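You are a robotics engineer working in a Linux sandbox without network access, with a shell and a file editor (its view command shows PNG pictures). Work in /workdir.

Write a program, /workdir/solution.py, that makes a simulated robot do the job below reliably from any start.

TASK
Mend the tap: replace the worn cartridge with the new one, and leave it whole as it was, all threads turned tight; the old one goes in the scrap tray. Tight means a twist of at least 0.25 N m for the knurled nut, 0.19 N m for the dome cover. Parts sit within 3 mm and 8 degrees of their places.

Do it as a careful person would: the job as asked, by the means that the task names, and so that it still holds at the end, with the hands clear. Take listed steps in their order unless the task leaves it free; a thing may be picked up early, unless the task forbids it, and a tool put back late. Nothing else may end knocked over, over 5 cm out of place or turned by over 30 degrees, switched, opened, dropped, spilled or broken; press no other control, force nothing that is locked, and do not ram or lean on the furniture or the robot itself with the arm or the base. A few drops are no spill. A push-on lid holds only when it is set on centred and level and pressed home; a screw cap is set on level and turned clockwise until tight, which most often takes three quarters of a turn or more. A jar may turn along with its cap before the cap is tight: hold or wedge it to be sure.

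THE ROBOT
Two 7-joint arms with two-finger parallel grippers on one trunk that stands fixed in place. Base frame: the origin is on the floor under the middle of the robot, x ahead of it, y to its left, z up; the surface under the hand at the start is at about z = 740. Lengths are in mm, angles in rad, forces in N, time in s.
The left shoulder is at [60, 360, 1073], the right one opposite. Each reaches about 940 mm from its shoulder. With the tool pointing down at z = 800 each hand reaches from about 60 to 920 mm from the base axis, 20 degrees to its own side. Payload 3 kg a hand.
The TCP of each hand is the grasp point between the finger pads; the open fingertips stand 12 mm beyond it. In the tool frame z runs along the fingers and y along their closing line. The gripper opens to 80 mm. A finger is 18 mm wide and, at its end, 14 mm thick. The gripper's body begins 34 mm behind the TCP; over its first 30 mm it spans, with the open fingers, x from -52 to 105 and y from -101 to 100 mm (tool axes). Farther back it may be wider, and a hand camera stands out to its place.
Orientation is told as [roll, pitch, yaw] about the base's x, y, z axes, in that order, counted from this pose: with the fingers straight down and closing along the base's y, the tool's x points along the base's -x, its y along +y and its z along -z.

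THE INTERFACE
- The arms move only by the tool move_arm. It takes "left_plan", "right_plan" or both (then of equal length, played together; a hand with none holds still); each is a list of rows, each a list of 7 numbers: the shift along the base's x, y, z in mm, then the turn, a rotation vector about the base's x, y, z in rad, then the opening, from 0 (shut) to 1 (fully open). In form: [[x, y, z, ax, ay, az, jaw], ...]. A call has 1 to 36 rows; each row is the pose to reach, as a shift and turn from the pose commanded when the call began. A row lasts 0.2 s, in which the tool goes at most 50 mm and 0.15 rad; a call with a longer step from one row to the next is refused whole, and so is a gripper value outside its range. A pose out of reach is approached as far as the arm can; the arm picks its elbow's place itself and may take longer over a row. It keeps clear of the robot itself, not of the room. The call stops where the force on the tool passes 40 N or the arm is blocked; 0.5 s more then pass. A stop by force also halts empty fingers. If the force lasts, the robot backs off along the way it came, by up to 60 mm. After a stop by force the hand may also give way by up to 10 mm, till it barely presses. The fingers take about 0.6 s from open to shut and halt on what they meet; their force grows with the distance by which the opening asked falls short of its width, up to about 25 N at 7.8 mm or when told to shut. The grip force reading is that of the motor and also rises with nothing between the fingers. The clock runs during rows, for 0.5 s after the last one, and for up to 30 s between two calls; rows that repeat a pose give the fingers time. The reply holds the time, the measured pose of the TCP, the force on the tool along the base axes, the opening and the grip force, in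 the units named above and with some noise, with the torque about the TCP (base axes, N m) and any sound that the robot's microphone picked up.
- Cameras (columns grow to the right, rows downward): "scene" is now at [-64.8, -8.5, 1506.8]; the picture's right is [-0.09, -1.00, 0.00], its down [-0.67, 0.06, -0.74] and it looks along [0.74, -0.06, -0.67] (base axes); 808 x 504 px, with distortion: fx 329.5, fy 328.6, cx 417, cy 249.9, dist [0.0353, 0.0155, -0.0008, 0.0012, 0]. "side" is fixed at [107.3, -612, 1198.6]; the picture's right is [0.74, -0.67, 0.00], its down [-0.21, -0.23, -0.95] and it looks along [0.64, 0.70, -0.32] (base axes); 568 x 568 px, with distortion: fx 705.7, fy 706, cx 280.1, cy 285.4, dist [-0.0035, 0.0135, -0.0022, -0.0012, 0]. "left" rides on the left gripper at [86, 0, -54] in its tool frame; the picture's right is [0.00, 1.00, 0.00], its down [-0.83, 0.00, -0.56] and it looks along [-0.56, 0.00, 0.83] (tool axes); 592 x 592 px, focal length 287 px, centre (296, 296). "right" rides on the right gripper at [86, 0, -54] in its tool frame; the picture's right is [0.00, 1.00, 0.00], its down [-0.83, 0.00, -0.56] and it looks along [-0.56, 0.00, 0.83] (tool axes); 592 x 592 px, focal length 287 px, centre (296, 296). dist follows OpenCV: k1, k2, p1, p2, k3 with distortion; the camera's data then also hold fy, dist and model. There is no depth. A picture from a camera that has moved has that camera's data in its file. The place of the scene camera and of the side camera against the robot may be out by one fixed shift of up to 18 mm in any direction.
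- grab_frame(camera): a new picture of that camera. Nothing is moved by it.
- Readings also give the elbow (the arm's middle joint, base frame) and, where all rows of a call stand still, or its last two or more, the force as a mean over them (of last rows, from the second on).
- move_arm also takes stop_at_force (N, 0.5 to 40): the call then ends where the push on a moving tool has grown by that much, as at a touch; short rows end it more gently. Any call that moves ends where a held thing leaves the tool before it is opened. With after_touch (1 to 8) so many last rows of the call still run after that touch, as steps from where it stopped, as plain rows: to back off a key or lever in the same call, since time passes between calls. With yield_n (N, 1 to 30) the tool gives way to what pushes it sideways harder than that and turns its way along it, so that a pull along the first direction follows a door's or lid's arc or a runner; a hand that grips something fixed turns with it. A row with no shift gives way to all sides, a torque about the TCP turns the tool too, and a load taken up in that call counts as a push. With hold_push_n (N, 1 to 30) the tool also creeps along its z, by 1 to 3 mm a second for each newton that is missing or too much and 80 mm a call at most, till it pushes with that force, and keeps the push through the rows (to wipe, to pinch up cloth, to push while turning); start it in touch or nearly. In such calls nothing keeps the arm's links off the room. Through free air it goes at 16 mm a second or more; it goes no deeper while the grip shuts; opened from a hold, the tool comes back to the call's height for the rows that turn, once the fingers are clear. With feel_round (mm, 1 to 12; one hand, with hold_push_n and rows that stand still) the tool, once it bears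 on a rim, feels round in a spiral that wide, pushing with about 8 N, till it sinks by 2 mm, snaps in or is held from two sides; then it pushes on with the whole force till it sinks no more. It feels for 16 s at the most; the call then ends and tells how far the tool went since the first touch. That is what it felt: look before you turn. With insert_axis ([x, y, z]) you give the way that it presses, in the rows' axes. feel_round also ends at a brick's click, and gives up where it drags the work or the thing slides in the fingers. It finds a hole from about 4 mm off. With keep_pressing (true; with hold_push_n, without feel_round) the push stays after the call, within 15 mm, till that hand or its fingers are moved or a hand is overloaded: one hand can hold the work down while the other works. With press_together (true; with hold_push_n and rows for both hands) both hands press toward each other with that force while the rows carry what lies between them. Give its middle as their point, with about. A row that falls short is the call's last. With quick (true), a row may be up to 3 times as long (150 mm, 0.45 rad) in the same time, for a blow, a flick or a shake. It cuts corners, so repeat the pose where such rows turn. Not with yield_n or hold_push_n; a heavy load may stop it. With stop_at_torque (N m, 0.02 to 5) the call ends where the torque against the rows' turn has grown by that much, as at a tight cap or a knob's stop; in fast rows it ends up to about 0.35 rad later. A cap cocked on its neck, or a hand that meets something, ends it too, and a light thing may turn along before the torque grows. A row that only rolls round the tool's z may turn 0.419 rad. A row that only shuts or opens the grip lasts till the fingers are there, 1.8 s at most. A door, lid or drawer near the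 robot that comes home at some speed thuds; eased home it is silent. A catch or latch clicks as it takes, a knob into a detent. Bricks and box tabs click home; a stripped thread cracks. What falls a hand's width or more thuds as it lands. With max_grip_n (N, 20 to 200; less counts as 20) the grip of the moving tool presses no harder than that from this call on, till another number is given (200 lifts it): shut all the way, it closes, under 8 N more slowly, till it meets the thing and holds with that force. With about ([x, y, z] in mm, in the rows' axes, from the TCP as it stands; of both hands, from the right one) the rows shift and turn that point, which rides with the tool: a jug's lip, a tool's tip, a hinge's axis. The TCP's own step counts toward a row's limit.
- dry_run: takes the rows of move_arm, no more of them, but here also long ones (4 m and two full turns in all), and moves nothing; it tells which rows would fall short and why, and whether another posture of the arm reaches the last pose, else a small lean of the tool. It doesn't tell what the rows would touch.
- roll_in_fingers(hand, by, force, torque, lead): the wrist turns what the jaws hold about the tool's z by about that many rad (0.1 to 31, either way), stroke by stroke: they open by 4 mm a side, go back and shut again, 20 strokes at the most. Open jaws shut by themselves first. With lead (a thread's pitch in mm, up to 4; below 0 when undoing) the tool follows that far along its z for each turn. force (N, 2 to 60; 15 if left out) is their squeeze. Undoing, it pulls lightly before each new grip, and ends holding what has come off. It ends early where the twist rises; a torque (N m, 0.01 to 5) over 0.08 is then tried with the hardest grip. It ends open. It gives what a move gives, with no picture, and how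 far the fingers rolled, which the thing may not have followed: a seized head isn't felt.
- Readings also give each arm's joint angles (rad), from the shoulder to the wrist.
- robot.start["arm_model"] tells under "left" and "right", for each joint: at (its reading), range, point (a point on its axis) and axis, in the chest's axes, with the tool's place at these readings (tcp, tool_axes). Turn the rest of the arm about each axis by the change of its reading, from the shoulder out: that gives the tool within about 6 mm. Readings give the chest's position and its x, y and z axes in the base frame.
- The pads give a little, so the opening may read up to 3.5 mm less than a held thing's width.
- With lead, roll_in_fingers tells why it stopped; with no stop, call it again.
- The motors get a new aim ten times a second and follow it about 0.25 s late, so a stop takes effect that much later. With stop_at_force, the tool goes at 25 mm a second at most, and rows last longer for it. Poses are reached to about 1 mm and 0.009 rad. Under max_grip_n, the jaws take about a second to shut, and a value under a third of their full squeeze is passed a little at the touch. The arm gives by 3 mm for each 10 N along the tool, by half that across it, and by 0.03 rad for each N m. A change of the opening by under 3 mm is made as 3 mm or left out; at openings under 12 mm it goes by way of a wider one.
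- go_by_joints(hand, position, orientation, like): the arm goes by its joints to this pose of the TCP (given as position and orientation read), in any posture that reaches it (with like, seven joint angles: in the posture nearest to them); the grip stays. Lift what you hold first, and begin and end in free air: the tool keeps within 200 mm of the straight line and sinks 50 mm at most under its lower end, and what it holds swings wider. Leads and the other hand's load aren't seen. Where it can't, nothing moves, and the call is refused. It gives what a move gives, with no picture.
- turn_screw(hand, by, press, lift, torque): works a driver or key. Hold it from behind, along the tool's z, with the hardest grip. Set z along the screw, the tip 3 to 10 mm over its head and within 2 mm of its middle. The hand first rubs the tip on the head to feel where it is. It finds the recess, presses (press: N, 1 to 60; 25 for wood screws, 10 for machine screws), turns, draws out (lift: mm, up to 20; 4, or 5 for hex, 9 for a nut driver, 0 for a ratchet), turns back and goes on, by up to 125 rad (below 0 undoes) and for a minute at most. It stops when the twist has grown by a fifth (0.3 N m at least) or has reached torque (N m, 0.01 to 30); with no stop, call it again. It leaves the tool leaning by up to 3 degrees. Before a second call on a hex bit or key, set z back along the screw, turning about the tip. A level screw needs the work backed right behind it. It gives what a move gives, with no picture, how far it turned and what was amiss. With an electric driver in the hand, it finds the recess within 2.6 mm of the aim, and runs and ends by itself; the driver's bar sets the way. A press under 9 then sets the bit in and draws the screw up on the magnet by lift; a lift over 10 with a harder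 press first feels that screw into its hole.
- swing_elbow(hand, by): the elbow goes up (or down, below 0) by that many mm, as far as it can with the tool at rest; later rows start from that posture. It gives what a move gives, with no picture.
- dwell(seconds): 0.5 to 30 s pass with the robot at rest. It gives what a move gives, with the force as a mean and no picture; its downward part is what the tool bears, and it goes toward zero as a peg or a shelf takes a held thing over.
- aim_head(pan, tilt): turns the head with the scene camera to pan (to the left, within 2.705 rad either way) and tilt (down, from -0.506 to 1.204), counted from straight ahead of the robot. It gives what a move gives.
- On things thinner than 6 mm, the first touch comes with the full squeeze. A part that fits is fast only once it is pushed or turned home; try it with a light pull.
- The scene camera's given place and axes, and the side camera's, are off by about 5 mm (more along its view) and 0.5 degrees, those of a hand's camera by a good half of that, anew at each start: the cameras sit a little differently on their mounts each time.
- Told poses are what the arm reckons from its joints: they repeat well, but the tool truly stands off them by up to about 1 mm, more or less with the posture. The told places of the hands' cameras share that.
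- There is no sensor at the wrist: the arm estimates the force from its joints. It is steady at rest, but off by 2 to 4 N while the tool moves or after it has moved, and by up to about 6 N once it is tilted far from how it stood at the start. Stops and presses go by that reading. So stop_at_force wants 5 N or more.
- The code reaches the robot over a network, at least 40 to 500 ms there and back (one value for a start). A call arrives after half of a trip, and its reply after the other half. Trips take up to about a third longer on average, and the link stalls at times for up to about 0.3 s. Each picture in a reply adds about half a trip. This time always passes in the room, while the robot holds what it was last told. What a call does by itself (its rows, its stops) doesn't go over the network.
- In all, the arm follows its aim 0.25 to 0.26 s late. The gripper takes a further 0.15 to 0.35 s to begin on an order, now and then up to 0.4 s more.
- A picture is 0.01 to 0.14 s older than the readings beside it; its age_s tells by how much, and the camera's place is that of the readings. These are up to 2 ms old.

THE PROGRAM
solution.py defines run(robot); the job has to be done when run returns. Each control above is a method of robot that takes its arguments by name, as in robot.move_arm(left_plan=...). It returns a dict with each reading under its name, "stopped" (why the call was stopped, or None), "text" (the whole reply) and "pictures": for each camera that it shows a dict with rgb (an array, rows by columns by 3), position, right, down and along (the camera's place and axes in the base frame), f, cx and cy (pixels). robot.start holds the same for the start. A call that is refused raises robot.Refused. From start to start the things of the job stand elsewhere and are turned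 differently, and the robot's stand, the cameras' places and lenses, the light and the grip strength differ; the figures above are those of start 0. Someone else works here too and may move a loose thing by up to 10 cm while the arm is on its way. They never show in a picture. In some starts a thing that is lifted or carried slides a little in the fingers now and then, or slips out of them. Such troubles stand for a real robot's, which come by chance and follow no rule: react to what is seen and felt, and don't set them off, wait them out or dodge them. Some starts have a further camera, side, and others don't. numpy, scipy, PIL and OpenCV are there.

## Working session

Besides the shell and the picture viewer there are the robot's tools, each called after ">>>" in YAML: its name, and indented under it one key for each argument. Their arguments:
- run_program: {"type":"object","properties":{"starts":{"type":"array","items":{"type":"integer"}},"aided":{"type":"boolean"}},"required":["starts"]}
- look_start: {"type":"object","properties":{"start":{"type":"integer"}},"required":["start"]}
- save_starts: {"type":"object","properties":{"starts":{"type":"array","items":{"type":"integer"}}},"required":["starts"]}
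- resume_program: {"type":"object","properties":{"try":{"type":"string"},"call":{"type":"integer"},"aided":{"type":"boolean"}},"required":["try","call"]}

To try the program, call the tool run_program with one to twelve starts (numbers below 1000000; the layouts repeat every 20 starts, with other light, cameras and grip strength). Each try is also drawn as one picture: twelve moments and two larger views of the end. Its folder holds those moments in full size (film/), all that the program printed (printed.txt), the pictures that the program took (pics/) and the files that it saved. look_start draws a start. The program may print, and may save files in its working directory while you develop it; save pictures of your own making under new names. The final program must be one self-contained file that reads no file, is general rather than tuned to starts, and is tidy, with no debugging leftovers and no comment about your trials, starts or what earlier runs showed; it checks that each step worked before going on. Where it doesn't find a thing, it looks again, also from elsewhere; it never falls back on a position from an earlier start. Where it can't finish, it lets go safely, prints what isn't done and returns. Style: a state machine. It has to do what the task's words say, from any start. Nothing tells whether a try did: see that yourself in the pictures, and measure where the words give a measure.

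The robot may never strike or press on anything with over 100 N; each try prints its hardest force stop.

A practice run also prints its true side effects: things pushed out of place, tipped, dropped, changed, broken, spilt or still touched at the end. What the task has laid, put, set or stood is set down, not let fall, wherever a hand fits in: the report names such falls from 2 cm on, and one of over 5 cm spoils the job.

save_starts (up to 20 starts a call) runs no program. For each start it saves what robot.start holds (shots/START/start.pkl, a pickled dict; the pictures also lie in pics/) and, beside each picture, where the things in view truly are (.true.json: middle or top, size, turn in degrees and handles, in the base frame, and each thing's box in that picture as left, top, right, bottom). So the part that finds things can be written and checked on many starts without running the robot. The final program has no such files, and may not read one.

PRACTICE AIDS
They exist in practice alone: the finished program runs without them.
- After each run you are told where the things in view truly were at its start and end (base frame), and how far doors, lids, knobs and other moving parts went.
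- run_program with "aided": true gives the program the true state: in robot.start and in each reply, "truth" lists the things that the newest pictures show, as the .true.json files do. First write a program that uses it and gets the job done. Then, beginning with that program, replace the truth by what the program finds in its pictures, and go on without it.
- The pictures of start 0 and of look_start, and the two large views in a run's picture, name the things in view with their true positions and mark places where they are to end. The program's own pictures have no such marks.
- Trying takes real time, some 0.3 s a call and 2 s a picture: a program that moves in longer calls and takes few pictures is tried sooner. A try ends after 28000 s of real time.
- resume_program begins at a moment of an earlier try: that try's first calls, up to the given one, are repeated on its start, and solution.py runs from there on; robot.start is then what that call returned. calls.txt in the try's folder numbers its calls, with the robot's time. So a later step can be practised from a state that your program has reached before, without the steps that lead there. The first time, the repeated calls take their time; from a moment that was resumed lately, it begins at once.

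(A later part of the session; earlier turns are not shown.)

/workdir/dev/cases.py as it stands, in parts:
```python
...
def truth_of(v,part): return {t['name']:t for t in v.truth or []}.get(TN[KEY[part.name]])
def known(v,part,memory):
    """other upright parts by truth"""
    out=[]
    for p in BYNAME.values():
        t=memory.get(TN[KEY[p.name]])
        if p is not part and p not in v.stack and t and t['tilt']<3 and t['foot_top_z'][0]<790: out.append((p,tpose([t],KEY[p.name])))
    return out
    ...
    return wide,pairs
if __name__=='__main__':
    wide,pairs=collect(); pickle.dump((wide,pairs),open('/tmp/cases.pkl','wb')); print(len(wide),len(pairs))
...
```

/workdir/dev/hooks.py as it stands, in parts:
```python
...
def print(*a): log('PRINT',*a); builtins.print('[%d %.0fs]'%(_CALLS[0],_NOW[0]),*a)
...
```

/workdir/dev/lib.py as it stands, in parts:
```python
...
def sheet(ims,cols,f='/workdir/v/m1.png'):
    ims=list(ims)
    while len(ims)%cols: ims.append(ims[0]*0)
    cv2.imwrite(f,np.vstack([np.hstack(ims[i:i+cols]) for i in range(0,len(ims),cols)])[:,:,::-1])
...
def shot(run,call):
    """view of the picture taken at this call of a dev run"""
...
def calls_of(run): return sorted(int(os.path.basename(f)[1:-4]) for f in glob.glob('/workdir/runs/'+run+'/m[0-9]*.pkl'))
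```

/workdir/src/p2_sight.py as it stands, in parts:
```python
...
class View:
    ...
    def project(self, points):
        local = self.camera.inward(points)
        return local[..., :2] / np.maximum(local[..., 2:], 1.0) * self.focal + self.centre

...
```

>>> run_program:
  starts: [1,3,5,11,13,15,19,0,6,8,17,18]
  aided: true

```text
start 1: the program ran to its end; ended at 728 s after 421 calls; force stops 0; side effects: none; picture: runs/028_start1/film.png
truly, at the start (base frame, mm): new cartridge middle [721.0, -97.0, 788.0], turned -50.0 degrees; dome cover middle [690.0, 45.0, 869.0], turned -90.0 degrees; mixer lever middle [651.0, 45.0, 902.0], turned -90.0 degrees; scrap top [670.0, -285.0, 756.0], turned -90.0 degrees; scrap tray middle [670.0, -285.0, 766.0], turned -90.0 degrees; old mixer tap middle [626.0, 45.0, 810.0], turned -90.0 degrees; grey work shorts middle [899.0, -229.0, 773.0], its own corners (two of the hem, then the upper outer ends) [[853.0, -219.0, 741.0], [862.0, -348.0, 741.0], [966.0, -348.0, 746.0], [992.0, -199.0, 742.0]], the middle of its top edge [919.0, -305.0, 741.0], 18% lying open
truly, at the end (base frame, mm): new cartridge middle [871.0, -80.0, 756.0], turned 134.0 degrees; knurled nut middle [573.0, 306.0, 759.0], turned -159.0 degrees; dome cover middle [632.0, 224.0, 764.0], turned -60.0 degrees; mixer lever middle [492.0, 227.0, 769.0], turned -91.0 degrees; worn cartridge middle [670.0, -282.0, 792.0], turned -134.0 degrees; scrap top [670.0, -285.0, 756.0], turned -90.0 degrees; folded work shorts middle [652.0, -586.0, 764.0], turned -89.0 degrees; folded work shorts middle [634.0, -601.0, 748.0], turned -91.0 degrees
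[91 166s] INJECT lever at [  0.    0.  181.5] tilt [0.0, 0.0]
[91 166s] PUT_DOWN: injected
[266 438s] INJECT worn cartridge at [  0.    0.  157.5] tilt [0.0, 0.0]
[266 438s] TAKE_OFF: injected
[330 517s] INJECT new cartridge at [  2.5  -8.1 216.8] tilt [0.02, -0.07]
[330 517s] SEAT: injected
[368 647s] PICK_UP: there is no room for the hand at the new cartridge
[378 662s] PICK_UP: there is no room for the hand at the new cartridge
[389 678s] PICK_UP: there is no room for the hand at the new cartridge
[399 691s] PICK_UP: there is no room for the hand at the new cartridge
[410 706s] PICK_UP: there is no room for the hand at the new cartridge
[420 722s] PICK_UP: there is no room for the hand at the new cartridge
[421 728s] Not done: the new cartridge is not fast in its place; the knurled nut is not fast in its place; the dome cover is not fast in its place; the lever is not fast in its place.

start 3: the program ran to its end; ended at 723 s after 512 calls; force stops 0; side effects: none; picture: runs/028_start3/film.png
truly, at the start (base frame, mm): new cartridge middle [652.0, -70.0, 788.0], turned 70.0 degrees; dome cover middle [640.0, 95.0, 869.0], turned -90.0 degrees; mixer lever middle [601.0, 95.0, 902.0], turned -90.0 degrees; scrap top [523.0, -198.0, 756.0], turned 173.0 degrees; scrap tray middle [523.0, -198.0, 766.0], turned 173.0 degrees; old mixer tap middle [576.0, 95.0, 810.0], turned -90.0 degrees; tap kit board middle [570.0, 95.0, 746.0], turned -90.0 degrees; tap leaflet middle [848.0, 248.0, 873.0], turned -89.0 degrees; grey work shorts middle [849.0, -179.0, 773.0], its own corners (two of the hem, then the upper outer ends) [[803.0, -169.0, 741.0], [812.0, -298.0, 741.0], [916.0, -298.0, 746.0], [942.0, -149.0, 742.0]], the middle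 of its top edge [869.0, -255.0, 741.0], 18% lying open; folded work shorts middle [602.0, -536.0, 764.0], turned -89.0 degrees
truly, at the end (base frame, mm): new cartridge middle [605.0, -96.0, 770.0], turned 127.0 degrees; knurled nut middle [560.0, 394.0, 759.0], turned -146.0 degrees; dome cover middle [640.0, 314.0, 764.0], turned 5.0 degrees; mixer lever middle [552.0, 289.0, 769.0], turned 50.0 degrees; worn cartridge middle [520.0, -199.0, 792.0], turned -113.0 degrees; scrap top [523.0, -198.0, 756.0], turned 173.0 degrees; folded work shorts middle [602.0, -536.0, 764.0], turned -89.0 degrees; folded work shorts middle [584.0, -551.0, 748.0], turned -91.0 degrees
[79 144s] INJECT lever at [ 118.6 -219.5  135.9] tilt [0.0, 0.0]
[79 144s] PUT_DOWN: injected
[237 377s] INJECT worn cartridge at [115.8 291.8 136. ] tilt [0.0, 0.0]
[237 377s] PUT_DOWN: injected
[318 495s] SEAT: a part has slipped out of the left hand
[352 546s] PICK_UP: the fingers did not close on the new cartridge
[383 581s] PICK_UP: the fingers did not close on the new cartridge
[415 616s] PICK_UP: the fingers did not close on the new cartridge
[446 649s] PICK_UP: the fingers did not close on the new cartridge
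[479 684s] PICK_UP: the fingers did not close on the new cartridge
[510 717s] PICK_UP: the fingers did not close on the new cartridge
[512 723s] Not done: the new cartridge is not fast in its place; the knurled nut is not fast in its place; the dome cover is not fast in its place; the lever is not fast in its place.

start 5: the program ran to its end; ended at 991 s after 649 calls; force stops 0; side effects: none; picture: runs/028_start5/film.png
truly, at the start (base frame, mm): new cartridge middle [565.0, -155.0, 788.0], turned 151.0 degrees; dome cover middle [690.0, 95.0, 869.0], turned -90.0 degrees; mixer lever middle [651.0, 95.0, 902.0], turned -90.0 degrees; scrap top [670.0, -235.0, 756.0], turned -90.0 degrees; old mixer tap middle [626.0, 95.0, 810.0], turned -90.0 degrees; tap kit board middle [620.0, 95.0, 746.0], turned -90.0 degrees; scrap tray middle [670.0, -235.0, 766.0], turned -90.0 degrees
truly, at the end (base frame, mm): new cartridge middle [688.0, 96.0, 866.0], turned -87.0 degrees; dome cover middle [690.0, 96.0, 869.0], turned 25.0 degrees; mixer lever middle [651.0, 95.0, 902.0], turned -89.0 degrees; worn cartridge middle [667.0, -235.0, 792.0], turned -126.0 degrees; scrap top [670.0, -235.0, 756.0], turned -90.0 degrees; folded work shorts middle [652.0, -536.0, 764.0], turned -89.0 degrees; folded work shorts middle [634.0, -550.0, 748.0], turned -91.0 degrees
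[81 134s] INJECT lever at [  0.   0. 198.] tilt [-0.09, -0.41]
[81 134s] PUT_DOWN: injected
[117 207s] HAND_OVER: a part has slipped out of the left hand
[312 516s] INJECT knurled nut at [  17.  -169.3  200. ] tilt [0.0, 0.0]
[312 516s] PUT_DOWN: injected
[335 558s] INJECT worn cartridge at [  0.    0.  197.2] tilt [0.0, 0.0]
[335 558s] PUT_DOWN: injected
[411 653s] INJECT new cartridge at [ -0.8  -2.  151.3] tilt [0.0, 0.0]
[411 653s] SEAT: injected
[542 844s] The knurled nut is tight at 0.46 N m.
[607 937s] The dome cover is tight at 0.27 N m.
[649 990s] The tap is mended.

start 11: the program ran to its end; ended at 951 s after 562 calls; force stops 0; side effects: none; picture: runs/028_start11/film.png
truly, at the start (base frame, mm): new cartridge middle [610.0, 30.0, 788.0], turned -74.0 degrees; dome cover middle [590.0, 195.0, 869.0], turned -90.0 degrees; mixer lever middle [551.0, 195.0, 902.0], turned -90.0 degrees; scrap top [495.0, -70.0, 756.0], turned 76.0 degrees; scrap tray middle [495.0, -70.0, 766.0], turned 76.0 degrees; old mixer tap middle [526.0, 195.0, 810.0], turned -90.0 degrees; tap leaflet middle [852.0, 273.0, 873.0], turned -88.0 degrees; tap kit board middle [520.0, 195.0, 746.0], turned -90.0 degrees
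truly, at the end (base frame, mm): new cartridge middle [591.0, 195.0, 866.0], turned -91.0 degrees; dome cover middle [592.0, 195.0, 869.0], turned 147.0 degrees; mixer lever middle [553.0, 195.0, 902.0], turned -90.0 degrees; worn cartridge middle [494.0, -67.0, 792.0], turned -142.0 degrees; scrap top [496.0, -70.0, 756.0], turned 76.0 degrees; folded work shorts middle [552.0, -436.0, 764.0], turned -89.0 degrees; folded work shorts middle [534.0, -450.0, 748.0], turned -91.0 degrees
[122 214s] INJECT dome cover at [  0.    0.  144.3] tilt [0.0, 0.0]
[122 214s] TAKE_OFF: injected
[215 370s] INJECT knurled nut at [  0.    0.  149.8] tilt [0.0, 0.0]
[215 370s] TAKE_OFF: injected
[261 446s] INJECT worn cartridge at [  0.    0.  174.2] tilt [0.0, 0.0]
[261 446s] TAKE_OFF: injected
[400 677s] The knurled nut is tight at 0.55 N m.
[461 781s] The dome cover is tight at 0.31 N m.
[482 810s] INJECT lever at [  66.3 -219.8  105.5] tilt [0.0, 0.0]
[482 810s] SEAT: injected
[499 838s] PICK_UP: the lever is no longer where it was
[562 950s] The tap is mended.

start 13: the program ran to its end; ended at 519 s after 238 calls; force stops 0; side effects: none; picture: runs/028_start13/film.png
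truly, at the start (base frame, mm): new cartridge middle [465.0, -184.0, 788.0], turned -12.0 degrees; dome cover middle [640.0, 45.0, 869.0], turned -90.0 degrees; mixer lever middle [601.0, 45.0, 902.0], turned -90.0 degrees; scrap top [579.0, -144.0, 756.0], turned 83.0 degrees; scrap tray middle [579.0, -144.0, 766.0], turned 83.0 degrees; old mixer tap middle [576.0, 45.0, 810.0], turned -90.0 degrees; grey work shorts middle [849.0, -229.0, 773.0], its own corners (two of the hem, then the upper outer ends) [[803.0, -219.0, 741.0], [812.0, -348.0, 741.0], [916.0, -348.0, 746.0], [942.0, -199.0, 742.0]], the middle of its top edge [869.0, -305.0, 741.0], 18% lying open; tap leaflet middle [885.0, 154.0, 873.0], turned -88.0 degrees; tap kit board middle [570.0, 45.0, 746.0], turned -90.0 degrees
truly, at the end (base frame, mm): new cartridge middle [465.0, -184.0, 788.0], turned -12.0 degrees; knurled nut middle [640.0, 45.0, 865.0], turned -90.0 degrees; dome cover middle [605.0, 89.0, 798.0], turned 10.0 degrees; mixer lever middle [495.0, 208.0, 769.0], turned -7.0 degrees; worn cartridge middle [639.0, 45.0, 866.0], turned -90.0 degrees; scrap top [579.0, -144.0, 756.0], turned 83.0 degrees; folded work shorts middle [602.0, -586.0, 764.0], turned -89.0 degrees; folded work shorts middle [584.0, -601.0, 748.0], turned -91.0 degrees
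[143 231s] INJECT dome cover at [ 23.1 -99.  200. ] tilt [-0.06, -0.45]
[143 231s] PUT_DOWN: injected
[162 285s] PICK_UP: there is no room for the hand at the dome cover
[177 332s] PICK_UP: there is no room for the hand at the dome cover
[192 377s] PICK_UP: there is no room for the hand at the dome cover
[207 423s] PICK_UP: there is no room for the hand at the dome cover
[222 468s] PICK_UP: there is no room for the hand at the dome cover
[237 514s] PICK_UP: there is no room for the hand at the dome cover
[238 519s] Not done: the new cartridge is not fast in its place; the knurled nut is not fast in its place; the dome cover is not fast in its place; the lever is not fast in its place; the worn cartridge is not in the scrap tray.

start 15: the program ran to its end; ended at 855 s after 583 calls; force stops 0; side effects: none; picture: runs/028_start15/film.png
truly, at the start (base frame, mm): new cartridge middle [502.0, -138.0, 788.0], turned 141.0 degrees; dome cover middle [640.0, 45.0, 869.0], turned -90.0 degrees; mixer lever middle [601.0, 45.0, 902.0], turned -90.0 degrees; scrap top [620.0, -285.0, 756.0], turned -90.0 degrees; old mixer tap middle [576.0, 45.0, 810.0], turned -90.0 degrees; scrap tray middle [620.0, -285.0, 766.0], turned -90.0 degrees; tap kit board middle [570.0, 45.0, 746.0], turned -90.0 degrees; tap leaflet middle [895.0, 132.0, 873.0], turned -81.0 degrees
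truly, at the end (base frame, mm): new cartridge middle [639.0, 48.0, 866.0], turned -89.0 degrees; dome cover middle [640.0, 48.0, 869.0], turned 13.0 degrees; mixer lever middle [601.0, 47.0, 902.0], turned -89.0 degrees; worn cartridge middle [620.0, -284.0, 792.0], turned -124.0 degrees; scrap top [620.0, -285.0, 756.0], turned -90.0 degrees; folded work shorts middle [602.0, -586.0, 764.0], turned -89.0 degrees; folded work shorts middle [584.0, -600.0, 748.0], turned -91.0 degrees; scrap tray middle [620.0, -285.0, 766.0], turned -90.0 degrees
[246 376s] INJECT worn cartridge at [  0.    0.  154.1] tilt [0.0, 0.0]
[246 376s] TAKE_OFF: injected
[310 454s] SEAT: the new cartridge has slid in the fingers
[321 471s] INJECT new cartridge at [  23.4 -320.    84.5] tilt [0.0, 0.0]
[321 471s] PUT_DOWN: injected
[352 509s] SEAT: the new cartridge has slid in the fingers
[472 694s] The knurled nut is tight at 0.42 N m.
[535 793s] The dome cover is tight at 0.33 N m.
[583 855s] The tap is mended.

start 19: the program ran to its end; ended at 783 s after 510 calls; force stops 0; side effects: none; picture: runs/028_start19/film.png
truly, at the start (base frame, mm): new cartridge middle [552.0, -157.0, 788.0], turned 135.0 degrees; dome cover middle [690.0, 95.0, 869.0], turned -90.0 degrees; mixer lever middle [651.0, 95.0, 902.0], turned -90.0 degrees; scrap top [687.0, -138.0, 756.0], turned -161.0 degrees; scrap tray middle [687.0, -138.0, 766.0], turned -161.0 degrees; old mixer tap middle [626.0, 95.0, 810.0], turned -90.0 degrees; tap kit board middle [620.0, 95.0, 746.0], turned -90.0 degrees
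truly, at the end (base frame, mm): new cartridge middle [689.0, 93.0, 866.0], turned -91.0 degrees; dome cover middle [690.0, 93.0, 869.0], turned 19.0 degrees; mixer lever middle [651.0, 93.0, 902.0], turned -90.0 degrees; worn cartridge middle [684.0, -141.0, 792.0], turned -91.0 degrees; scrap top [687.0, -139.0, 756.0], turned -161.0 degrees; folded work shorts middle [652.0, -536.0, 764.0], turned -89.0 degrees; folded work shorts middle [634.0, -551.0, 748.0], turned -91.0 degrees
[81 137s] INJECT lever at [ 163.  -177.8  147.3] tilt [0.0, 0.0]
[81 137s] PUT_DOWN: injected
[211 336s] INJECT knurled nut at [ 118.5 -258.1   88.8] tilt [0.0, 0.0]
[211 336s] PUT_DOWN: injected
[405 631s] The knurled nut is tight at 0.36 N m.
[467 729s] The dome cover is tight at 0.33 N m.
[510 782s] The tap is mended.

start 0: the program ran to its end; ended at 1162 s after 596 calls; force stops 0; side effects: none; picture: runs/028_start0/film.png
truly, at the start (base frame, mm): new cartridge middle [652.0, -59.0, 788.0], turned 171.0 degrees; dome cover middle [690.0, 95.0, 869.0], turned -90.0 degrees; mixer lever middle [651.0, 95.0, 902.0], turned -90.0 degrees; scrap top [670.0, -235.0, 756.0], turned -90.0 degrees; scrap tray middle [670.0, -235.0, 766.0], turned -90.0 degrees; grey work shorts middle [899.0, -179.0, 773.0], its own corners (two of the hem, then the upper outer ends) [[853.0, -169.0, 741.0], [862.0, -298.0, 741.0], [966.0, -298.0, 746.0], [992.0, -149.0, 742.0]], the middle of its top edge [919.0, -255.0, 741.0], 18% lying open; old mixer tap middle [626.0, 95.0, 810.0], turned -90.0 degrees; tap kit board middle [620.0, 95.0, 746.0], turned -90.0 degrees
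truly, at the end (base frame, mm): new cartridge middle [691.0, 94.0, 866.0], turned -90.0 degrees; dome cover middle [692.0, 94.0, 869.0], turned -46.0 degrees; mixer lever middle [652.0, 93.0, 902.0], turned -89.0 degrees; worn cartridge middle [665.0, -233.0, 792.0], turned -126.0 degrees; scrap top [670.0, -236.0, 756.0], turned -90.0 degrees; folded work shorts middle [652.0, -536.0, 764.0], turned -89.0 degrees; folded work shorts middle [634.0, -551.0, 748.0], turned -91.0 degrees
[340 644s] INJECT knurled nut at [ -6.3 -39.1 200. ] tilt [0.0, 0.0]
[340 644s] SEAT: injected
[490 975s] The knurled nut is tight at 0.46 N m.
[554 1093s] The dome cover is tight at 0.27 N m.
[596 1162s] The tap is mended.

start 6: the program ran to its end; ended at 665 s after 473 calls; force stops 0; side effects: none; picture: runs/028_start6/film.png
truly, at the start (base frame, mm): new cartridge middle [434.0, 36.0, 788.0], turned -102.0 degrees; dome cover middle [590.0, 245.0, 869.0], turned -90.0 degrees; mixer lever middle [551.0, 245.0, 902.0], turned -90.0 degrees; scrap top [570.0, 43.0, 756.0], turned -46.0 degrees; old mixer tap middle [526.0, 245.0, 810.0], turned -90.0 degrees; scrap tray middle [570.0, 43.0, 766.0], turned -46.0 degrees; tap kit board middle [520.0, 245.0, 746.0], turned -90.0 degrees
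truly, at the end (base frame, mm): new cartridge middle [591.0, 245.0, 866.0], turned -91.0 degrees; dome cover middle [593.0, 245.0, 869.0], turned 111.0 degrees; mixer lever middle [553.0, 246.0, 902.0], turned -92.0 degrees; worn cartridge middle [569.0, 44.0, 792.0], turned -112.0 degrees; scrap top [570.0, 43.0, 756.0], turned -46.0 degrees; folded work shorts middle [552.0, -386.0, 764.0], turned -89.0 degrees; folded work shorts middle [534.0, -400.0, 748.0], turned -91.0 degrees; old mixer tap middle [528.0, 245.0, 810.0], turned -90.0 degrees; tap kit board middle [520.0, 245.0, 746.0], turned -90.0 degrees
[285 392s] INJECT knurled nut at [ 121.8 -299.8   94.3] tilt [0.0, 0.0]
[285 392s] SEAT: injected
[364 517s] The knurled nut is tight at 0.60 N m.
[426 608s] The dome cover is tight at 0.32 N m.
[473 665s] The tap is mended.

start 8: the program ran to its end; ended at 903 s after 595 calls; force stops 0; side effects: none; picture: runs/028_start8/film.png
truly, at the start (base frame, mm): new cartridge middle [572.0, -47.0, 788.0], turned 48.0 degrees; dome cover middle [590.0, 145.0, 869.0], turned -90.0 degrees; mixer lever middle [551.0, 145.0, 902.0], turned -90.0 degrees; scrap top [570.0, -185.0, 756.0], turned -90.0 degrees; scrap tray middle [570.0, -185.0, 766.0], turned -90.0 degrees; grey work shorts middle [799.0, -129.0, 773.0], its own corners (two of the hem, then the upper outer ends) [[753.0, -119.0, 741.0], [762.0, -248.0, 741.0], [866.0, -247.0, 746.0], [892.0, -99.0, 742.0]], the middle of its top edge [819.0, -205.0, 741.0], 18% lying open; tap leaflet middle [844.0, 243.0, 873.0], turned -90.0 degrees; old mixer tap middle [526.0, 145.0, 810.0], turned -90.0 degrees
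truly, at the end (base frame, mm): new cartridge middle [591.0, 144.0, 866.0], turned -91.0 degrees; dome cover middle [592.0, 144.0, 869.0], turned 14.0 degrees; mixer lever middle [509.0, 80.0, 803.0], turned -42.0 degrees; worn cartridge middle [567.0, -185.0, 792.0], turned -125.0 degrees; scrap top [570.0, -185.0, 756.0], turned -90.0 degrees; folded work shorts middle [552.0, -486.0, 764.0], turned -89.0 degrees; folded work shorts middle [534.0, -500.0, 748.0], turned -91.0 degrees
[226 342s] INJECT worn cartridge at [  0.    0.  151.1] tilt [0.0, 0.0]
[226 342s] TAKE_OFF: injected
[283 415s] INJECT new cartridge at [  0.    0.  188.7] tilt [0.0, 0.0]
[283 415s] SEAT: injected
[368 534s] INJECT knurled nut at [  0.    0.  183.3] tilt [0.0, 0.0]
[368 534s] SEAT: injected
[426 631s] The knurled nut is tight at 0.63 N m.
[489 728s] The dome cover is tight at 1.06 N m.
[511 752s] INJECT lever at [ 57.7  35.5 200. ] tilt [-0.0, 0.01]
[511 752s] SEAT: injected
[529 783s] PICK_UP: there is no room for the hand at the lever
[546 808s] PICK_UP: there is no room for the hand at the lever
[558 831s] PICK_UP: there is no room for the hand at the lever
[570 856s] PICK_UP: there is no room for the hand at the lever
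[582 878s] PICK_UP: there is no room for the hand at the lever
[594 900s] PICK_UP: there is no room for the hand at the lever
[595 903s] Not done: the lever is not fast in its place.

start 17: the program ran to its end; ended at 735 s after 481 calls; force stops 0; side effects: none; picture: runs/028_start17/film.png
truly, at the start (base frame, mm): new cartridge middle [520.0, 21.0, 788.0], turned -136.0 degrees; dome cover middle [690.0, 245.0, 869.0], turned -90.0 degrees; mixer lever middle [651.0, 245.0, 902.0], turned -90.0 degrees; scrap top [658.0, 29.0, 756.0], turned 79.0 degrees; scrap tray middle [658.0, 29.0, 766.0], turned 79.0 degrees; old mixer tap middle [626.0, 245.0, 810.0], turned -90.0 degrees; tap kit board middle [620.0, 245.0, 746.0], turned -90.0 degrees; grey work shorts middle [899.0, -29.0, 773.0], its own corners (two of the hem, then the upper outer ends) [[853.0, -19.0, 741.0], [862.0, -148.0, 741.0], [966.0, -147.0, 746.0], [992.0, 1.0, 742.0]], the middle of its top edge [919.0, -105.0, 741.0], 18% lying open
truly, at the end (base frame, mm): new cartridge middle [688.0, 247.0, 866.0], turned -90.0 degrees; dome cover middle [689.0, 247.0, 869.0], turned 155.0 degrees; mixer lever middle [650.0, 247.0, 902.0], turned -90.0 degrees; worn cartridge middle [655.0, 32.0, 792.0], turned -148.0 degrees; scrap top [658.0, 29.0, 756.0], turned 79.0 degrees; folded work shorts middle [652.0, -386.0, 764.0], turned -89.0 degrees; folded work shorts middle [634.0, -400.0, 748.0], turned -91.0 degrees
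[77 138s] INJECT lever at [ 158.6 -178.3   46.9] tilt [0.0, 0.0]
[77 138s] PUT_DOWN: injected
[131 224s] INJECT dome cover at [  0.    0.  145.8] tilt [0.0, 0.0]
[131 224s] TAKE_OFF: injected
[364 570s] The knurled nut is tight at 0.74 N m.
[435 674s] The dome cover is tight at 0.34 N m.
[481 735s] The tap is mended.

start 18: the program ran to its end; ended at 3844 s after 1746 calls; force stops 0; side effects: none; picture: runs/028_start18/film.png
truly, at the start (base frame, mm): new cartridge middle [688.0, -10.0, 788.0], turned 157.0 degrees; dome cover middle [690.0, 195.0, 869.0], turned -90.0 degrees; mixer lever middle [651.0, 195.0, 902.0], turned -90.0 degrees; worn cartridge middle [689.0, 195.0, 866.0], turned -90.0 degrees; scrap top [670.0, -135.0, 756.0], turned -90.0 degrees; old mixer tap middle [626.0, 195.0, 810.0], turned -90.0 degrees; tap kit board middle [620.0, 195.0, 746.0], turned -90.0 degrees; tap leaflet middle [897.0, 311.0, 873.0], turned -90.0 degrees; scrap tray middle [670.0, -135.0, 766.0], turned -90.0 degrees
truly, at the end (base frame, mm): new cartridge middle [689.0, 195.0, 866.0], turned -87.0 degrees; dome cover middle [691.0, 196.0, 869.0], turned 27.0 degrees; mixer lever middle [651.0, 195.0, 902.0], turned -89.0 degrees; worn cartridge middle [673.0, -132.0, 792.0], turned 76.0 degrees; scrap top [670.0, -135.0, 756.0], turned -90.0 degrees; folded work shorts middle [652.0, -436.0, 764.0], turned -89.0 degrees; folded work shorts middle [634.0, -451.0, 748.0], turned -91.0 degrees
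[83 144s] INJECT lever at [ 158.7 -179.8  138.5] tilt [0.0, 0.0]
[83 144s] PUT_DOWN: injected
[233 370s] TAKE_OFF: a part has slipped out of the left hand
[256 399s] INJECT worn cartridge at [ 14.5 198.5 259.6] tilt [0.0, 0.0]
[256 399s] PUT_DOWN: injected
[434 827s] CHECK_PLACE: the worn cartridge is not to be found
[476 909s] PICK_UP: there is no room for the hand at the worn cartridge
[760 1619s] PICK_UP: the worn cartridge is not to be found
[944 2083s] PICK_UP: the worn cartridge is not to be found
[1107 2508s] CHECK_PLACE: the worn cartridge is not to be found
[1272 2925s] CHECK_PLACE: the worn cartridge is not to be found
[1435 3377s] CHECK_PLACE: the worn cartridge is not to be found
[1517 3508s] INJECT new cartridge at [-10.  218.3 128.2] tilt [0.0, 0.0]
[1517 3508s] SEAT: injected
[1632 3682s] The knurled nut is tight at 0.51 N m.
[1700 3789s] The dome cover is tight at 0.29 N m.
[1746 3844s] The tap is mended.
```

```bash
cd /workdir; awk '$1>=316 && $1<=353' runs/028_start3/log.txt | cut -c1-230; python - <<'E'
exec(open('/workdir/dev/cases.py').read().split("if __name__")[0])
ims=[]
for run,c in (('028_start1',364),('028_start3',347),('028_start13',158),('028_start8',524),('028_start18',268),('028_start18',470)):
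    cs=[x for x in calls_of(run) if x<=c][-2:]
    for c in cs:
        v=shot(run,c); t=truth_of(v,v.part); print(run,c,t and (t['centre'],t['tilt'],t['yaw'],t['foot_top_z']))
        p=v.project(np.array(t['centre'],float)).astype(int) if t else np.array([296,260])
        im=cv2.copyMakeBorder(v.rgb,115,115,115,115,0)[p[1]:p[1]+230,p[0]:p[0]+230]; im=cv2.resize(im,(345,345)); cv2.putText(im,'%s %d'%(run,c),(3,12),0,.45,(255,255,0)); ims.append(im)
sheet(ims,4)
E
```

```text
 316  493.2    picture left
 316  493.2 HELD new cartridge True [ 3.7 -0.1 -1.7] tilt 0.9 | [652.2 -70.4 762.8] yaw -20.1 tilt 1.0 ERR [ 0.6 -0.9 -1.2] -0.1 truetilt 0
 316  493.2 STATE SEAT new cartridge left
 318  495.0    move l 7 [  0.   0. 155.] 0.00  -> [650.7, -68.4, 891.8] [0.003, 0.0, -0.749] F [-1.9, 0.6, -0.5] Mz -0.03 op 0.0 28.9 ['stopped in row 4 (left hand): the held thing left the tool; the commanded pose is now the meas
 318  495.0 PRINT SEAT: a part has slipped out of the left hand
 318  495.0 STATE RECOVER new cartridge left
 319  496.0    move l 2 [0. 0. 0.] -0.00  -> [650.7, -68.3, 892.1] [0.002, 0.001, -0.747] F [-1.8, 1.1, 0.0] Mz -0.02 op 14.0 0.1 
 320  497.2    move l 3 [ 0.   0.  60.2] 0.00  -> [650.5, -68.2, 951.6] [0.002, 0.004, -0.749] F [0.1, 1.3, -0.7] Mz -0.08 op 14.0 0.3 
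 320  497.2 STATE CHOOSE new cartridge left
 320  497.2 STATE CHECK_PLACE new cartridge left
 322  500.3    move l 11 [19.1  8.1  0. ] 1.29  -> [670.0, -60.5, 952.0] [-0.002, 0.002, 0.545] F [-0.2, 0.0, -0.5] Mz -0.06 op 14.0 0.1 
 323  500.3    picture left
 325  502.1    move l 4 [-5.4  5.9  0. ] 0.40  -> [665.0, -54.1, 952.2] [-0.002, 0.002, 0.943] F [-2.2, 1.6, -0.2] Mz -0.02 op 14.0 0.0 
 326  502.1    picture left
 326  502.1 ASKEW 0.30 0.76 new cartridge tilt 43 mid [630.1 -87.  766.6] | truth [610.0, -103.0, 770.0] 90
 328  508.0    move l 2 [-39.3 -16.2  40. ] -0.00  -> [626.1, -71.0, 991.2] [-0.002, 0.002, 0.941] F [-1.2, 1.1, 0.7] Mz -0.01 op 14.0 0.1 
 329  508.0    picture left
 329  508.0 LEADS [(54, 617, -98)] | truth [610.0, -103.0, 770.0]
 331  518.9    move l 5 [ 10.4 -20.2 -40. ] -0.60  -> [636.0, -91.0, 951.6] [0.002, 0.004, 0.347] F [-0.3, 0.1, 0.2] Mz -0.05 op 14.0 0.1 
 332  518.9    picture left
 334  521.1    move l 6 [-8.8 10.5  0. ] 0.70  -> [627.8, -81.1, 952.2] [-0.002, 0.004, 1.049] F [-1.7, 0.4, 1.6] Mz 0.05 op 14.0 0.0 
 335  521.1    picture left
 335  521.1 ASKEW 0.71 0.68 new cartridge tilt 93 mid [ 609.5 -103.1  768.2] | truth [610.0, -103.0, 770.0] 90
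 335  521.1 LOCATE new cartridge [637.9 -81.  770. ] yaw 136.4 tilt 92.9 ERR [29.1 22.9 24. ] 99.4 truetilt 90
 335  521.1 STATE PICK_UP new cartridge left
 337  531.4    move l 17 [-117.8  570.6   20. ] 0.00  -> [509.4, 489.6, 972.3] [-0.002, 0.005, 1.044] F [-1.5, -1.6, 1.1] Mz -0.04 op 14.0 0.1 
 338  531.4    picture left
 338  531.4 SPOT [498.9 473.  752. ]
 339  531.4    dry left hand would fall short: row 4, 5, 6 (row 4: joint 7 at its end (1 is at the shoulder); short by 50.0 mm and 1.798 rad; another posture of the arm reaches the last pose)
 340  531.4    dry left hand would fall short: row 4, 5, 6 (row 4: joint 7 at its end (1 is at the shoulder); short by 50.0 mm and 1.798 rad; another posture of the arm reaches the last pose)
 341  531.4    dry left hand would fall short: row 4, 5, 6 (row 4: joint 7 at its end (1 is at the shoulder); short by 51.0 mm and 1.798 rad; another posture of the arm reaches the last pose)
 342  531.4    dry left hand would fall short: row 4, 5, 6 (row 4: joint 7 at its end (1 is at the shoulder); short by 51.0 mm and 1.78 rad; another posture of the arm reaches the last pose)
 343  531.4    dry left hand would fall short: row 4, 5, 6 (row 4: joint 7 at its end (1 is at the shoulder); short by 50.0 mm and 1.798 rad; another posture of the arm reaches the last pose)
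 344  531.4 STANCE (array([ 609. , -104. ,  774.9]), np.float64(0.71), np.float64(0.37), np.float64(0.2))
 345  536.7    move l 18 [ 104.3 -599.7  -20. ] -0.34  -> [613.5, -110.5, 951.8] [0.004, -0.005, 0.714] F [-1.2, 2.3, -0.7] Mz 0.05 op 44.0 0.0 
 346  538.4    move l 5 [0. 0. 0.] 0.00  -> [613.4, -110.2, 951.7] [0.21, 0.364, 0.744] F [-0.4, 1.7, 0.4] Mz 0.13 op 44.0 0.1 
 347  540.2    move l 6 [   0.     0.  -142.8] 0.00  -> [613.7, -110.4, 809.5] [0.208, 0.364, 0.744] F [-2.0, -0.3, 0.3] Mz 0.0 op 44.0 0.1 
 348  540.2    picture left
 349  541.2    move l 1 [0.1 0.5 0. ] 0.00  -> [613.6, -110.1, 809.0] [0.21, 0.365, 0.745] F [-1.6, 0.5, -0.5] Mz 0.05 op 44.0 0.0 
 350  543.6    move l 9 [ -4.2   5.3 -34.3] 0.00 {'stop_at_force': 10} -> [610.2, -104.2, 774.4] [0.21, 0.365, 0.745] F [-2.4, 0.1, 2.0] Mz -0.06 op 44.0 0.0 
 351  545.0    move l 2 [0. 0. 0.] 0.00 {'max_grip_n': 200} -> [609.8, -103.9, 774.5] [0.216, 0.37, 0.747] F [-2.2, 1.0, 1.4] Mz 0.04 op 34.1 42.1 
 352  546.5    move l 2 [0. 0. 0.] 0.00  -> [609.8, -103.9, 774.6] [0.216, 0.37, 0.747] F [-2.1, 1.1, 1.4] Mz 0.04 op 46.1 0.0 
 352  546.5 PRINT PICK_UP: the fingers did not close on the new cartridge
 352  546.5 STATE RECOVER new cartridge left
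 353  548.7    move l 8 [  0.    0.  177.4] 0.00  -> [609.5, -104.3, 952.2] [0.211, 0.368, 0.747] F [-2.0, 0.5, 0.5] Mz -0.03 op 46.1 0.0 
 353  548.7 STATE CHOOSE new cartridge left
 353  548.7 STATE CHECK_PLACE new cartridge left
028_start1 358 ([871.0, -80.0, 756.0], 90, 134.0, [731.0, 782.0])
028_start1 362 ([871.0, -80.0, 756.0], 90, 134.0, [731.0, 782.0])
028_start3 335 ([610.0, -103.0, 770.0], 90, 127.0, [746.0, 795.0])
028_start3 338 ([610.0, -103.0, 770.0], 90, 127.0, [746.0, 795.0])Traceback (most recent call last):
  File "<stdin>", line 8, in <module>
cv2.error: OpenCV(4.12.0) /io/opencv/modules/imgproc/src/resize.cpp:4208: error: (-215:Assertion failed) !ssize.empty() in function 'resize'
```

View /workdir/v/m1.png

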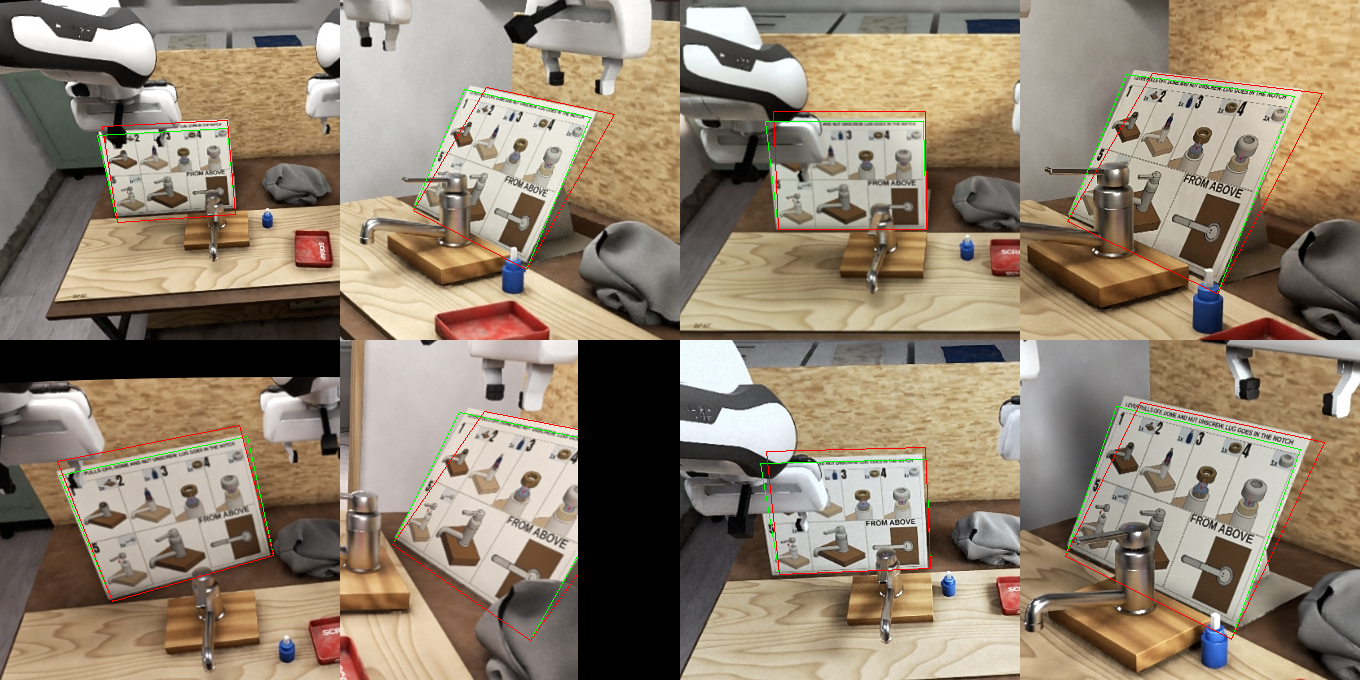

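```bash
cd /workdir; python - <<'E'
exec(open('/workdir/dev/cases.py').read().split("if __name__")[0])
ims=[]
for run,c in (('028_start1',364),('028_start13',158),('028_start8',524),('028_start18',268),('028_start18',470),('028_start18',1300)):
    cs=[x for x in calls_of(run) if x<=c][-2:]
    for c in cs:
        v=shot(run,c); t=truth_of(v,v.part); print(run,c,t and (t['centre'],t['tilt'],t['yaw'],t['foot_top_z']))
        p=np.clip(v.project(np.array(t['centre'],float)).astype(int) if t else np.array([296,260]),0,520)
        im=cv2.copyMakeBorder(v.rgb,115,115,115,115,0)[p[1]:p[1]+230,p[0]:p[0]+230]; im=cv2.resize(im,(345,345)); cv2.putText(im,'%s %d'%(run,c),(3,12),0,.45,(255,255,0)); ims.append(im)
sheet(ims,4)
E
grep -E "LEADS|ASKEW|LOCATE|PRINT|STANCE|HELD" runs/028_start18/log.txt | awk '$1>=256' | cut -c1-170 | awk 'NR<22 || /LOCATE|PRINT|STANCE|HELD/ || (/ASKEW/ && $4>0.4)' | head -70
```

```text
028_start1 358 ([871.0, -80.0, 756.0], 90, 134.0, [731.0, 782.0])
028_start1 362 ([871.0, -80.0, 756.0], 90, 134.0, [731.0, 782.0])
028_start13 152 ([605.0, 89.0, 798.0], 180, 10.0, [786.0, 811.0])
028_start13 156 ([605.0, 89.0, 798.0], 180, 10.0, [786.0, 811.0])
028_start8 520 ([509.0, 80.0, 803.0], 0, -42.0, [786.0, 820.0])
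028_start8 523 ([509.0, 80.0, 803.0], 0, -42.0, [786.0, 820.0])
028_start18 264 ([636.0, -2.0, 771.0], 85, -99.0, [749.0, 794.0])
028_start18 267 ([636.0, -2.0, 771.0], 85, -99.0, [749.0, 794.0])
028_start18 467 ([636.0, -2.0, 771.0], 85, -99.0, [749.0, 794.0])
028_start18 470 ([636.0, -2.0, 771.0], 85, -99.0, [749.0, 794.0])
028_start18 1296 ([636.0, -2.0, 771.0], 85, -99.0, [749.0, 794.0])
028_start18 1299 ([636.0, -2.0, 771.0], 85, -99.0, [749.0, 794.0])
 256  399.1 PRINT INJECT worn cartridge at [ 14.5 198.5 259.6] tilt [0.0, 0.0]
 256  399.1 PRINT PUT_DOWN: injected
 267  408.4 ASKEW 0.22 1.00 worn cartridge tilt 24 mid [661.1   5.2 768.1] | truth [636.0, -2.0, 771.0] 85
 270  417.7 LEADS [(17, 654, 54), (13, 802, -134), (11, 644, -42), (11, 624, 109)] | truth [636.0, -2.0, 771.0]
 276  432.6 ASKEW 0.30 1.00 worn cartridge tilt 87 mid [675.8  69.4 770.8] | truth [636.0, -2.0, 771.0] 85
 297  475.1 ASKEW 0.24 0.99 worn cartridge tilt 19 mid [ 812.2 -135.1  770.8] | truth [636.0, -2.0, 771.0] 85
 300  486.0 LEADS [(18, 671, 55), (16, 667, -46), (14, 731, 114), (7, 640, 62)] | truth [636.0, -2.0, 771.0]
 306  502.8 ASKEW 0.34 1.00 worn cartridge tilt 103 mid [662.7  54.9 755.8] | truth [636.0, -2.0, 771.0] 85
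 312  521.4 ASKEW 0.30 0.97 worn cartridge tilt 84 mid [669.3 -31.8 763.7] | truth [636.0, -2.0, 771.0] 85
 315  531.5 LEADS [(17, 632, 252), (16, 491, 234), (15, 656, 73), (13, 710, 71)] | truth [636.0, -2.0, 771.0]
 321  550.5 ASKEW 0.32 1.00 worn cartridge tilt 110 mid [660.7 -49.6 788.6] | truth [636.0, -2.0, 771.0] 85
 329  568.0 ASKEW 0.27 0.57 worn cartridge tilt 105 mid [628.1 254.4 806.2] | truth [636.0, -2.0, 771.0] 85
 332  575.8 LEADS [(17, 643, -42), (17, 700, -42), (16, 597, -215), (16, 701, -217)] | truth [636.0, -2.0, 771.0]
 338  591.8 ASKEW 0.35 0.79 worn cartridge tilt 83 mid [681.8 -55.  769.4] | truth [636.0, -2.0, 771.0] 85
 344  607.4 ASKEW 0.18 1.00 worn cartridge tilt 17 mid [487.2 221.7 778.8] | truth [636.0, -2.0, 771.0] 85
 347  617.0 LEADS [(21, 405, -32), (15, 370, -55), (14, 633, 152), (13, 345, -64)] | truth [636.0, -2.0, 771.0]
 353  636.5 ASKEW 0.29 1.00 worn cartridge tilt 108 mid [630.4  54.8 754.3] | truth [636.0, -2.0, 771.0] 85
 360  656.4 ASKEW 0.14 1.00 worn cartridge tilt 8 mid [552.5 189.4 773.1] | truth [636.0, -2.0, 771.0] 85
 364  673.1 LEADS [(20, 692, 325), (18, 808, 490), (12, 587, 206), (11, 710, 125)] | truth [636.0, -2.0, 771.0]
 370  692.1 ASKEW 0.14 0.78 worn cartridge tilt 20 mid [401.3 -29.9 778.1] | truth [636.0, -2.0, 771.0] 85
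 376  706.1 ASKEW 0.21 0.89 worn cartridge tilt 21 mid [690.8 319.6 780.8] | truth [636.0, -2.0, 771.0] 85
 434  827.4 PRINT CHECK_PLACE: the worn cartridge is not to be found
 473  902.9 ASKEW 0.56 1.00 worn cartridge tilt 28 mid [852.3 147.3 766.1] | truth [636.0, -2.0, 771.0] 85
 473  902.9 LOCATE worn cartridge [869.1 145.9 734.3] yaw 92.0 tilt 28.0 ERR [231.6 148.2 -14.7] -79.0 truetilt 85
 476  909.1 STANCE None
 476  909.1 PRINT PICK_UP: there is no room for the hand at the worn cartridge
 604 1192.6 ASKEW 0.44 0.93 worn cartridge tilt 88 mid [635.9  -1.  772.1] | truth [636.0, -2.0, 771.0] 85
 604 1192.6 LOCATE worn cartridge [671.4  -6.8 770.6] yaw -93.0 tilt 87.7 ERR [33.9 -4.5 21.6] 96.0 truetilt 85
 611 1216.8 ASKEW 0.42 0.81 worn cartridge tilt 84 mid [636.9  -0.2 769.9] | truth [636.0, -2.0, 771.0] 85
 760 1619.2 PRINT PICK_UP: the worn cartridge is not to be found
 773 1641.0 ASKEW 0.50 0.87 worn cartridge tilt 86 mid [636.4  -0.6 771.8] | truth [636.0, -2.0, 771.0] 85
 773 1641.0 LOCATE worn cartridge [671.8  -6.3 769.1] yaw -149.1 tilt 85.8 ERR [34.3 -4.  20.1] 39.9 truetilt 85
 944 2082.8 PRINT PICK_UP: the worn cartridge is not to be found
 956 2103.7 ASKEW 0.43 0.94 worn cartridge tilt 87 mid [635.8  -0.3 774.5] | truth [636.0, -2.0, 771.0] 85
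1107 2507.9 PRINT CHECK_PLACE: the worn cartridge is not to be found
1272 2924.8 PRINT CHECK_PLACE: the worn cartridge is not to be found
1284 2950.9 ASKEW 0.43 0.97 worn cartridge tilt 90 mid [636.5  -0.4 770.3] | truth [636.0, -2.0, 771.0] 85
1435 3377.2 PRINT CHECK_PLACE: the worn cartridge is not to be found
1448 3400.8 ASKEW 0.49 0.88 worn cartridge tilt 86 mid [636.1  -0.6 772.4] | truth [636.0, -2.0, 771.0] 85
1448 3400.8 LOCATE worn cartridge [671.5  -6.2 769.6] yaw -136.3 tilt 85.6 ERR [34.  -4.  20.6] 52.7 truetilt 85
1455 3423.1 ASKEW 0.44 0.89 worn cartridge tilt 88 mid [636.4  -0.3 772.6] | truth [636.0, -2.0, 771.0] 85
1455 3423.1 LOCATE worn cartridge [671.9  -6.5 771.1] yaw -92.6 tilt 87.6 ERR [34.4 -4.3 22.1] 96.4 truetilt 85
1456 3423.1 STANCE (array([619.3,   2.7, 774.6]), np.float64(2.97), np.float64(0.81), np.float64(-0.0))
1465 3443.9 HELD worn cartridge False [-2.5 -0.4 -2.9] tilt 40.9 | [674.   -6.8 783.2] yaw -91.3 tilt 87.2 ERR [33.6 -4.4 26.2] 106.7 truetilt 82
1471 3450.9 STANCE (array([ 673.3, -134.9,  812.2]), np.float64(0.0), np.float64(-0.71), 0.0)
1475 3462.9 HELD worn cartridge False [ 1.3  0.3 -7.7] tilt 41.3 | [ 679.2 -132.   800.6] yaw 162.1 tilt 3.1 ERR [5.6 1.6 1.6] 177.1 truetilt 8
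1489 3481.0 LOCATE worn cartridge [ 672.2 -129.5  756.1] yaw -14.5 tilt 0.0 ERR [0.6 1.1 0.1] -0.5 truetilt 0
1495 3484.6 LOCATE new cartridge [702.3 -22.1 752.4] yaw 91.2 tilt 0.0 ERR [1.3 1.4 0.4] 0.2 truetilt 0
1499 3494.0 LOCATE new cartridge [700.9 -22.1 752.3] yaw 91.8 tilt 0.0 ERR [-0.1  1.4  0.3] 0.8 truetilt 0
1500 3494.0 STANCE (array([700.9, -22.1, 804.3]), np.float64(1.2), 0.0, 0.0)
1508 3504.2 HELD new cartridge True [ 1.1  0.6 -0.8] tilt 0.8 | [700.9 -21.1 763.6] yaw 91.8 tilt 0.8 ERR [0.9 2.4 0.6] 0.8 truetilt 1
1517 3508.1 PRINT INJECT new cartridge at [-10.  218.3 128.2] tilt [0.0, 0.0]
1517 3508.1 PRINT SEAT: injected
1529 3520.6 ASKEW 0.80 0.77 new cartridge tilt 1 mid [702.  -22.8 788. ] | truth [702.0, -22.0, 788.0] 0
1532 3527.5 LOCATE new cartridge [702.1 -22.4 752.4] yaw 91.7 tilt 0.0 ERR [0.1 1.1 0.4] -0.3 truetilt 0
1535 3528.9 LOCATE new cartridge [702.2 -22.9 752.4] yaw 91.8 tilt 0.0 ERR [0.1 0.6 0.4] -0.2 truetilt 0
1536 3528.9 STANCE (array([702.2, -22.9, 804.4]), np.float64(1.2), 0.0, 0.0)
1544 3538.9 HELD new cartridge True [2.6 0.3 0.4] tilt 1.1 | [702.  -21.3 764. ] yaw 91.7 tilt 0.8 ERR [0.9 2.2 0. ] -0.3 truetilt 0
1557 3553.2 HELD new cartridge True [ 2.3 -0.6 -0.5] tilt 1.9 | [689.7 198.6 874.5] yaw -179.5 tilt 1.6 ERR [-0.8  1.6 -0.5] -0.5 truetilt 0
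1567 3569.1 LOCATE knurled nut [527.5 476.5 752.4] yaw 0.0 tilt 0.0 ERR [-0.5  1.5  0.4] -149.0 truetilt 0
1568 3569.1 STANCE (array([527.5, 476.5, 765.9]), np.float64(-0.8), 0.0, 0.0)
1576 3582.9 HELD knurled nut True [-0.4  1.1  0.6] tilt 0.3 | [528.6 477.  764.4] yaw -0.0 tilt 0.5 ERR [-0.4  2.   1.4] -149.0 truetilt 0
1583 3593.1 HELD knurled nut True [0.9 1.  0.3] tilt 0.4 | [690.7 197.2 909.6] yaw 54.9 tilt 0.3 ERR [-0.3  1.2  0.6] -149.1 truetilt 0
1632 3681.6 PRINT The knurled nut is tight at 0.51 N m.
1639 3686.8 LOCATE dome cover [629.5 376.7 752.2] yaw 0.0 tilt 0.0 ERR [-0.5  1.7  0.2] 109.0 truetilt 0
1642 3696.5 STANCE (array([629.5, 376.7, 767.2]), np.float64(-0.4), 0.0, 0.0)
1650 3709.4 HELD dome cover True [-0.5  0.8  0.4] tilt 0.3 | [630.  378.1 764.6] yaw 0.0 tilt 0.5 ERR [-0.   2.1  1.6] 109.0 truetilt 0
1657 3719.4 HELD dome cover True [-0.4  0.9 -4.2] tilt 0.3 | [690.1 197.6 905.8] yaw 32.1 tilt 0.2 ERR [0.1 1.6 0.8] 102.1 truetilt 0
1700 3788.7 PRINT The dome cover is tight at 0.29 N m.
1707 3793.9 LOCATE lever [530.9 376.1 752.1] yaw -85.6 tilt 0.0 ERR [-0.4  0.9  0.1] 0.4 truetilt 0
```

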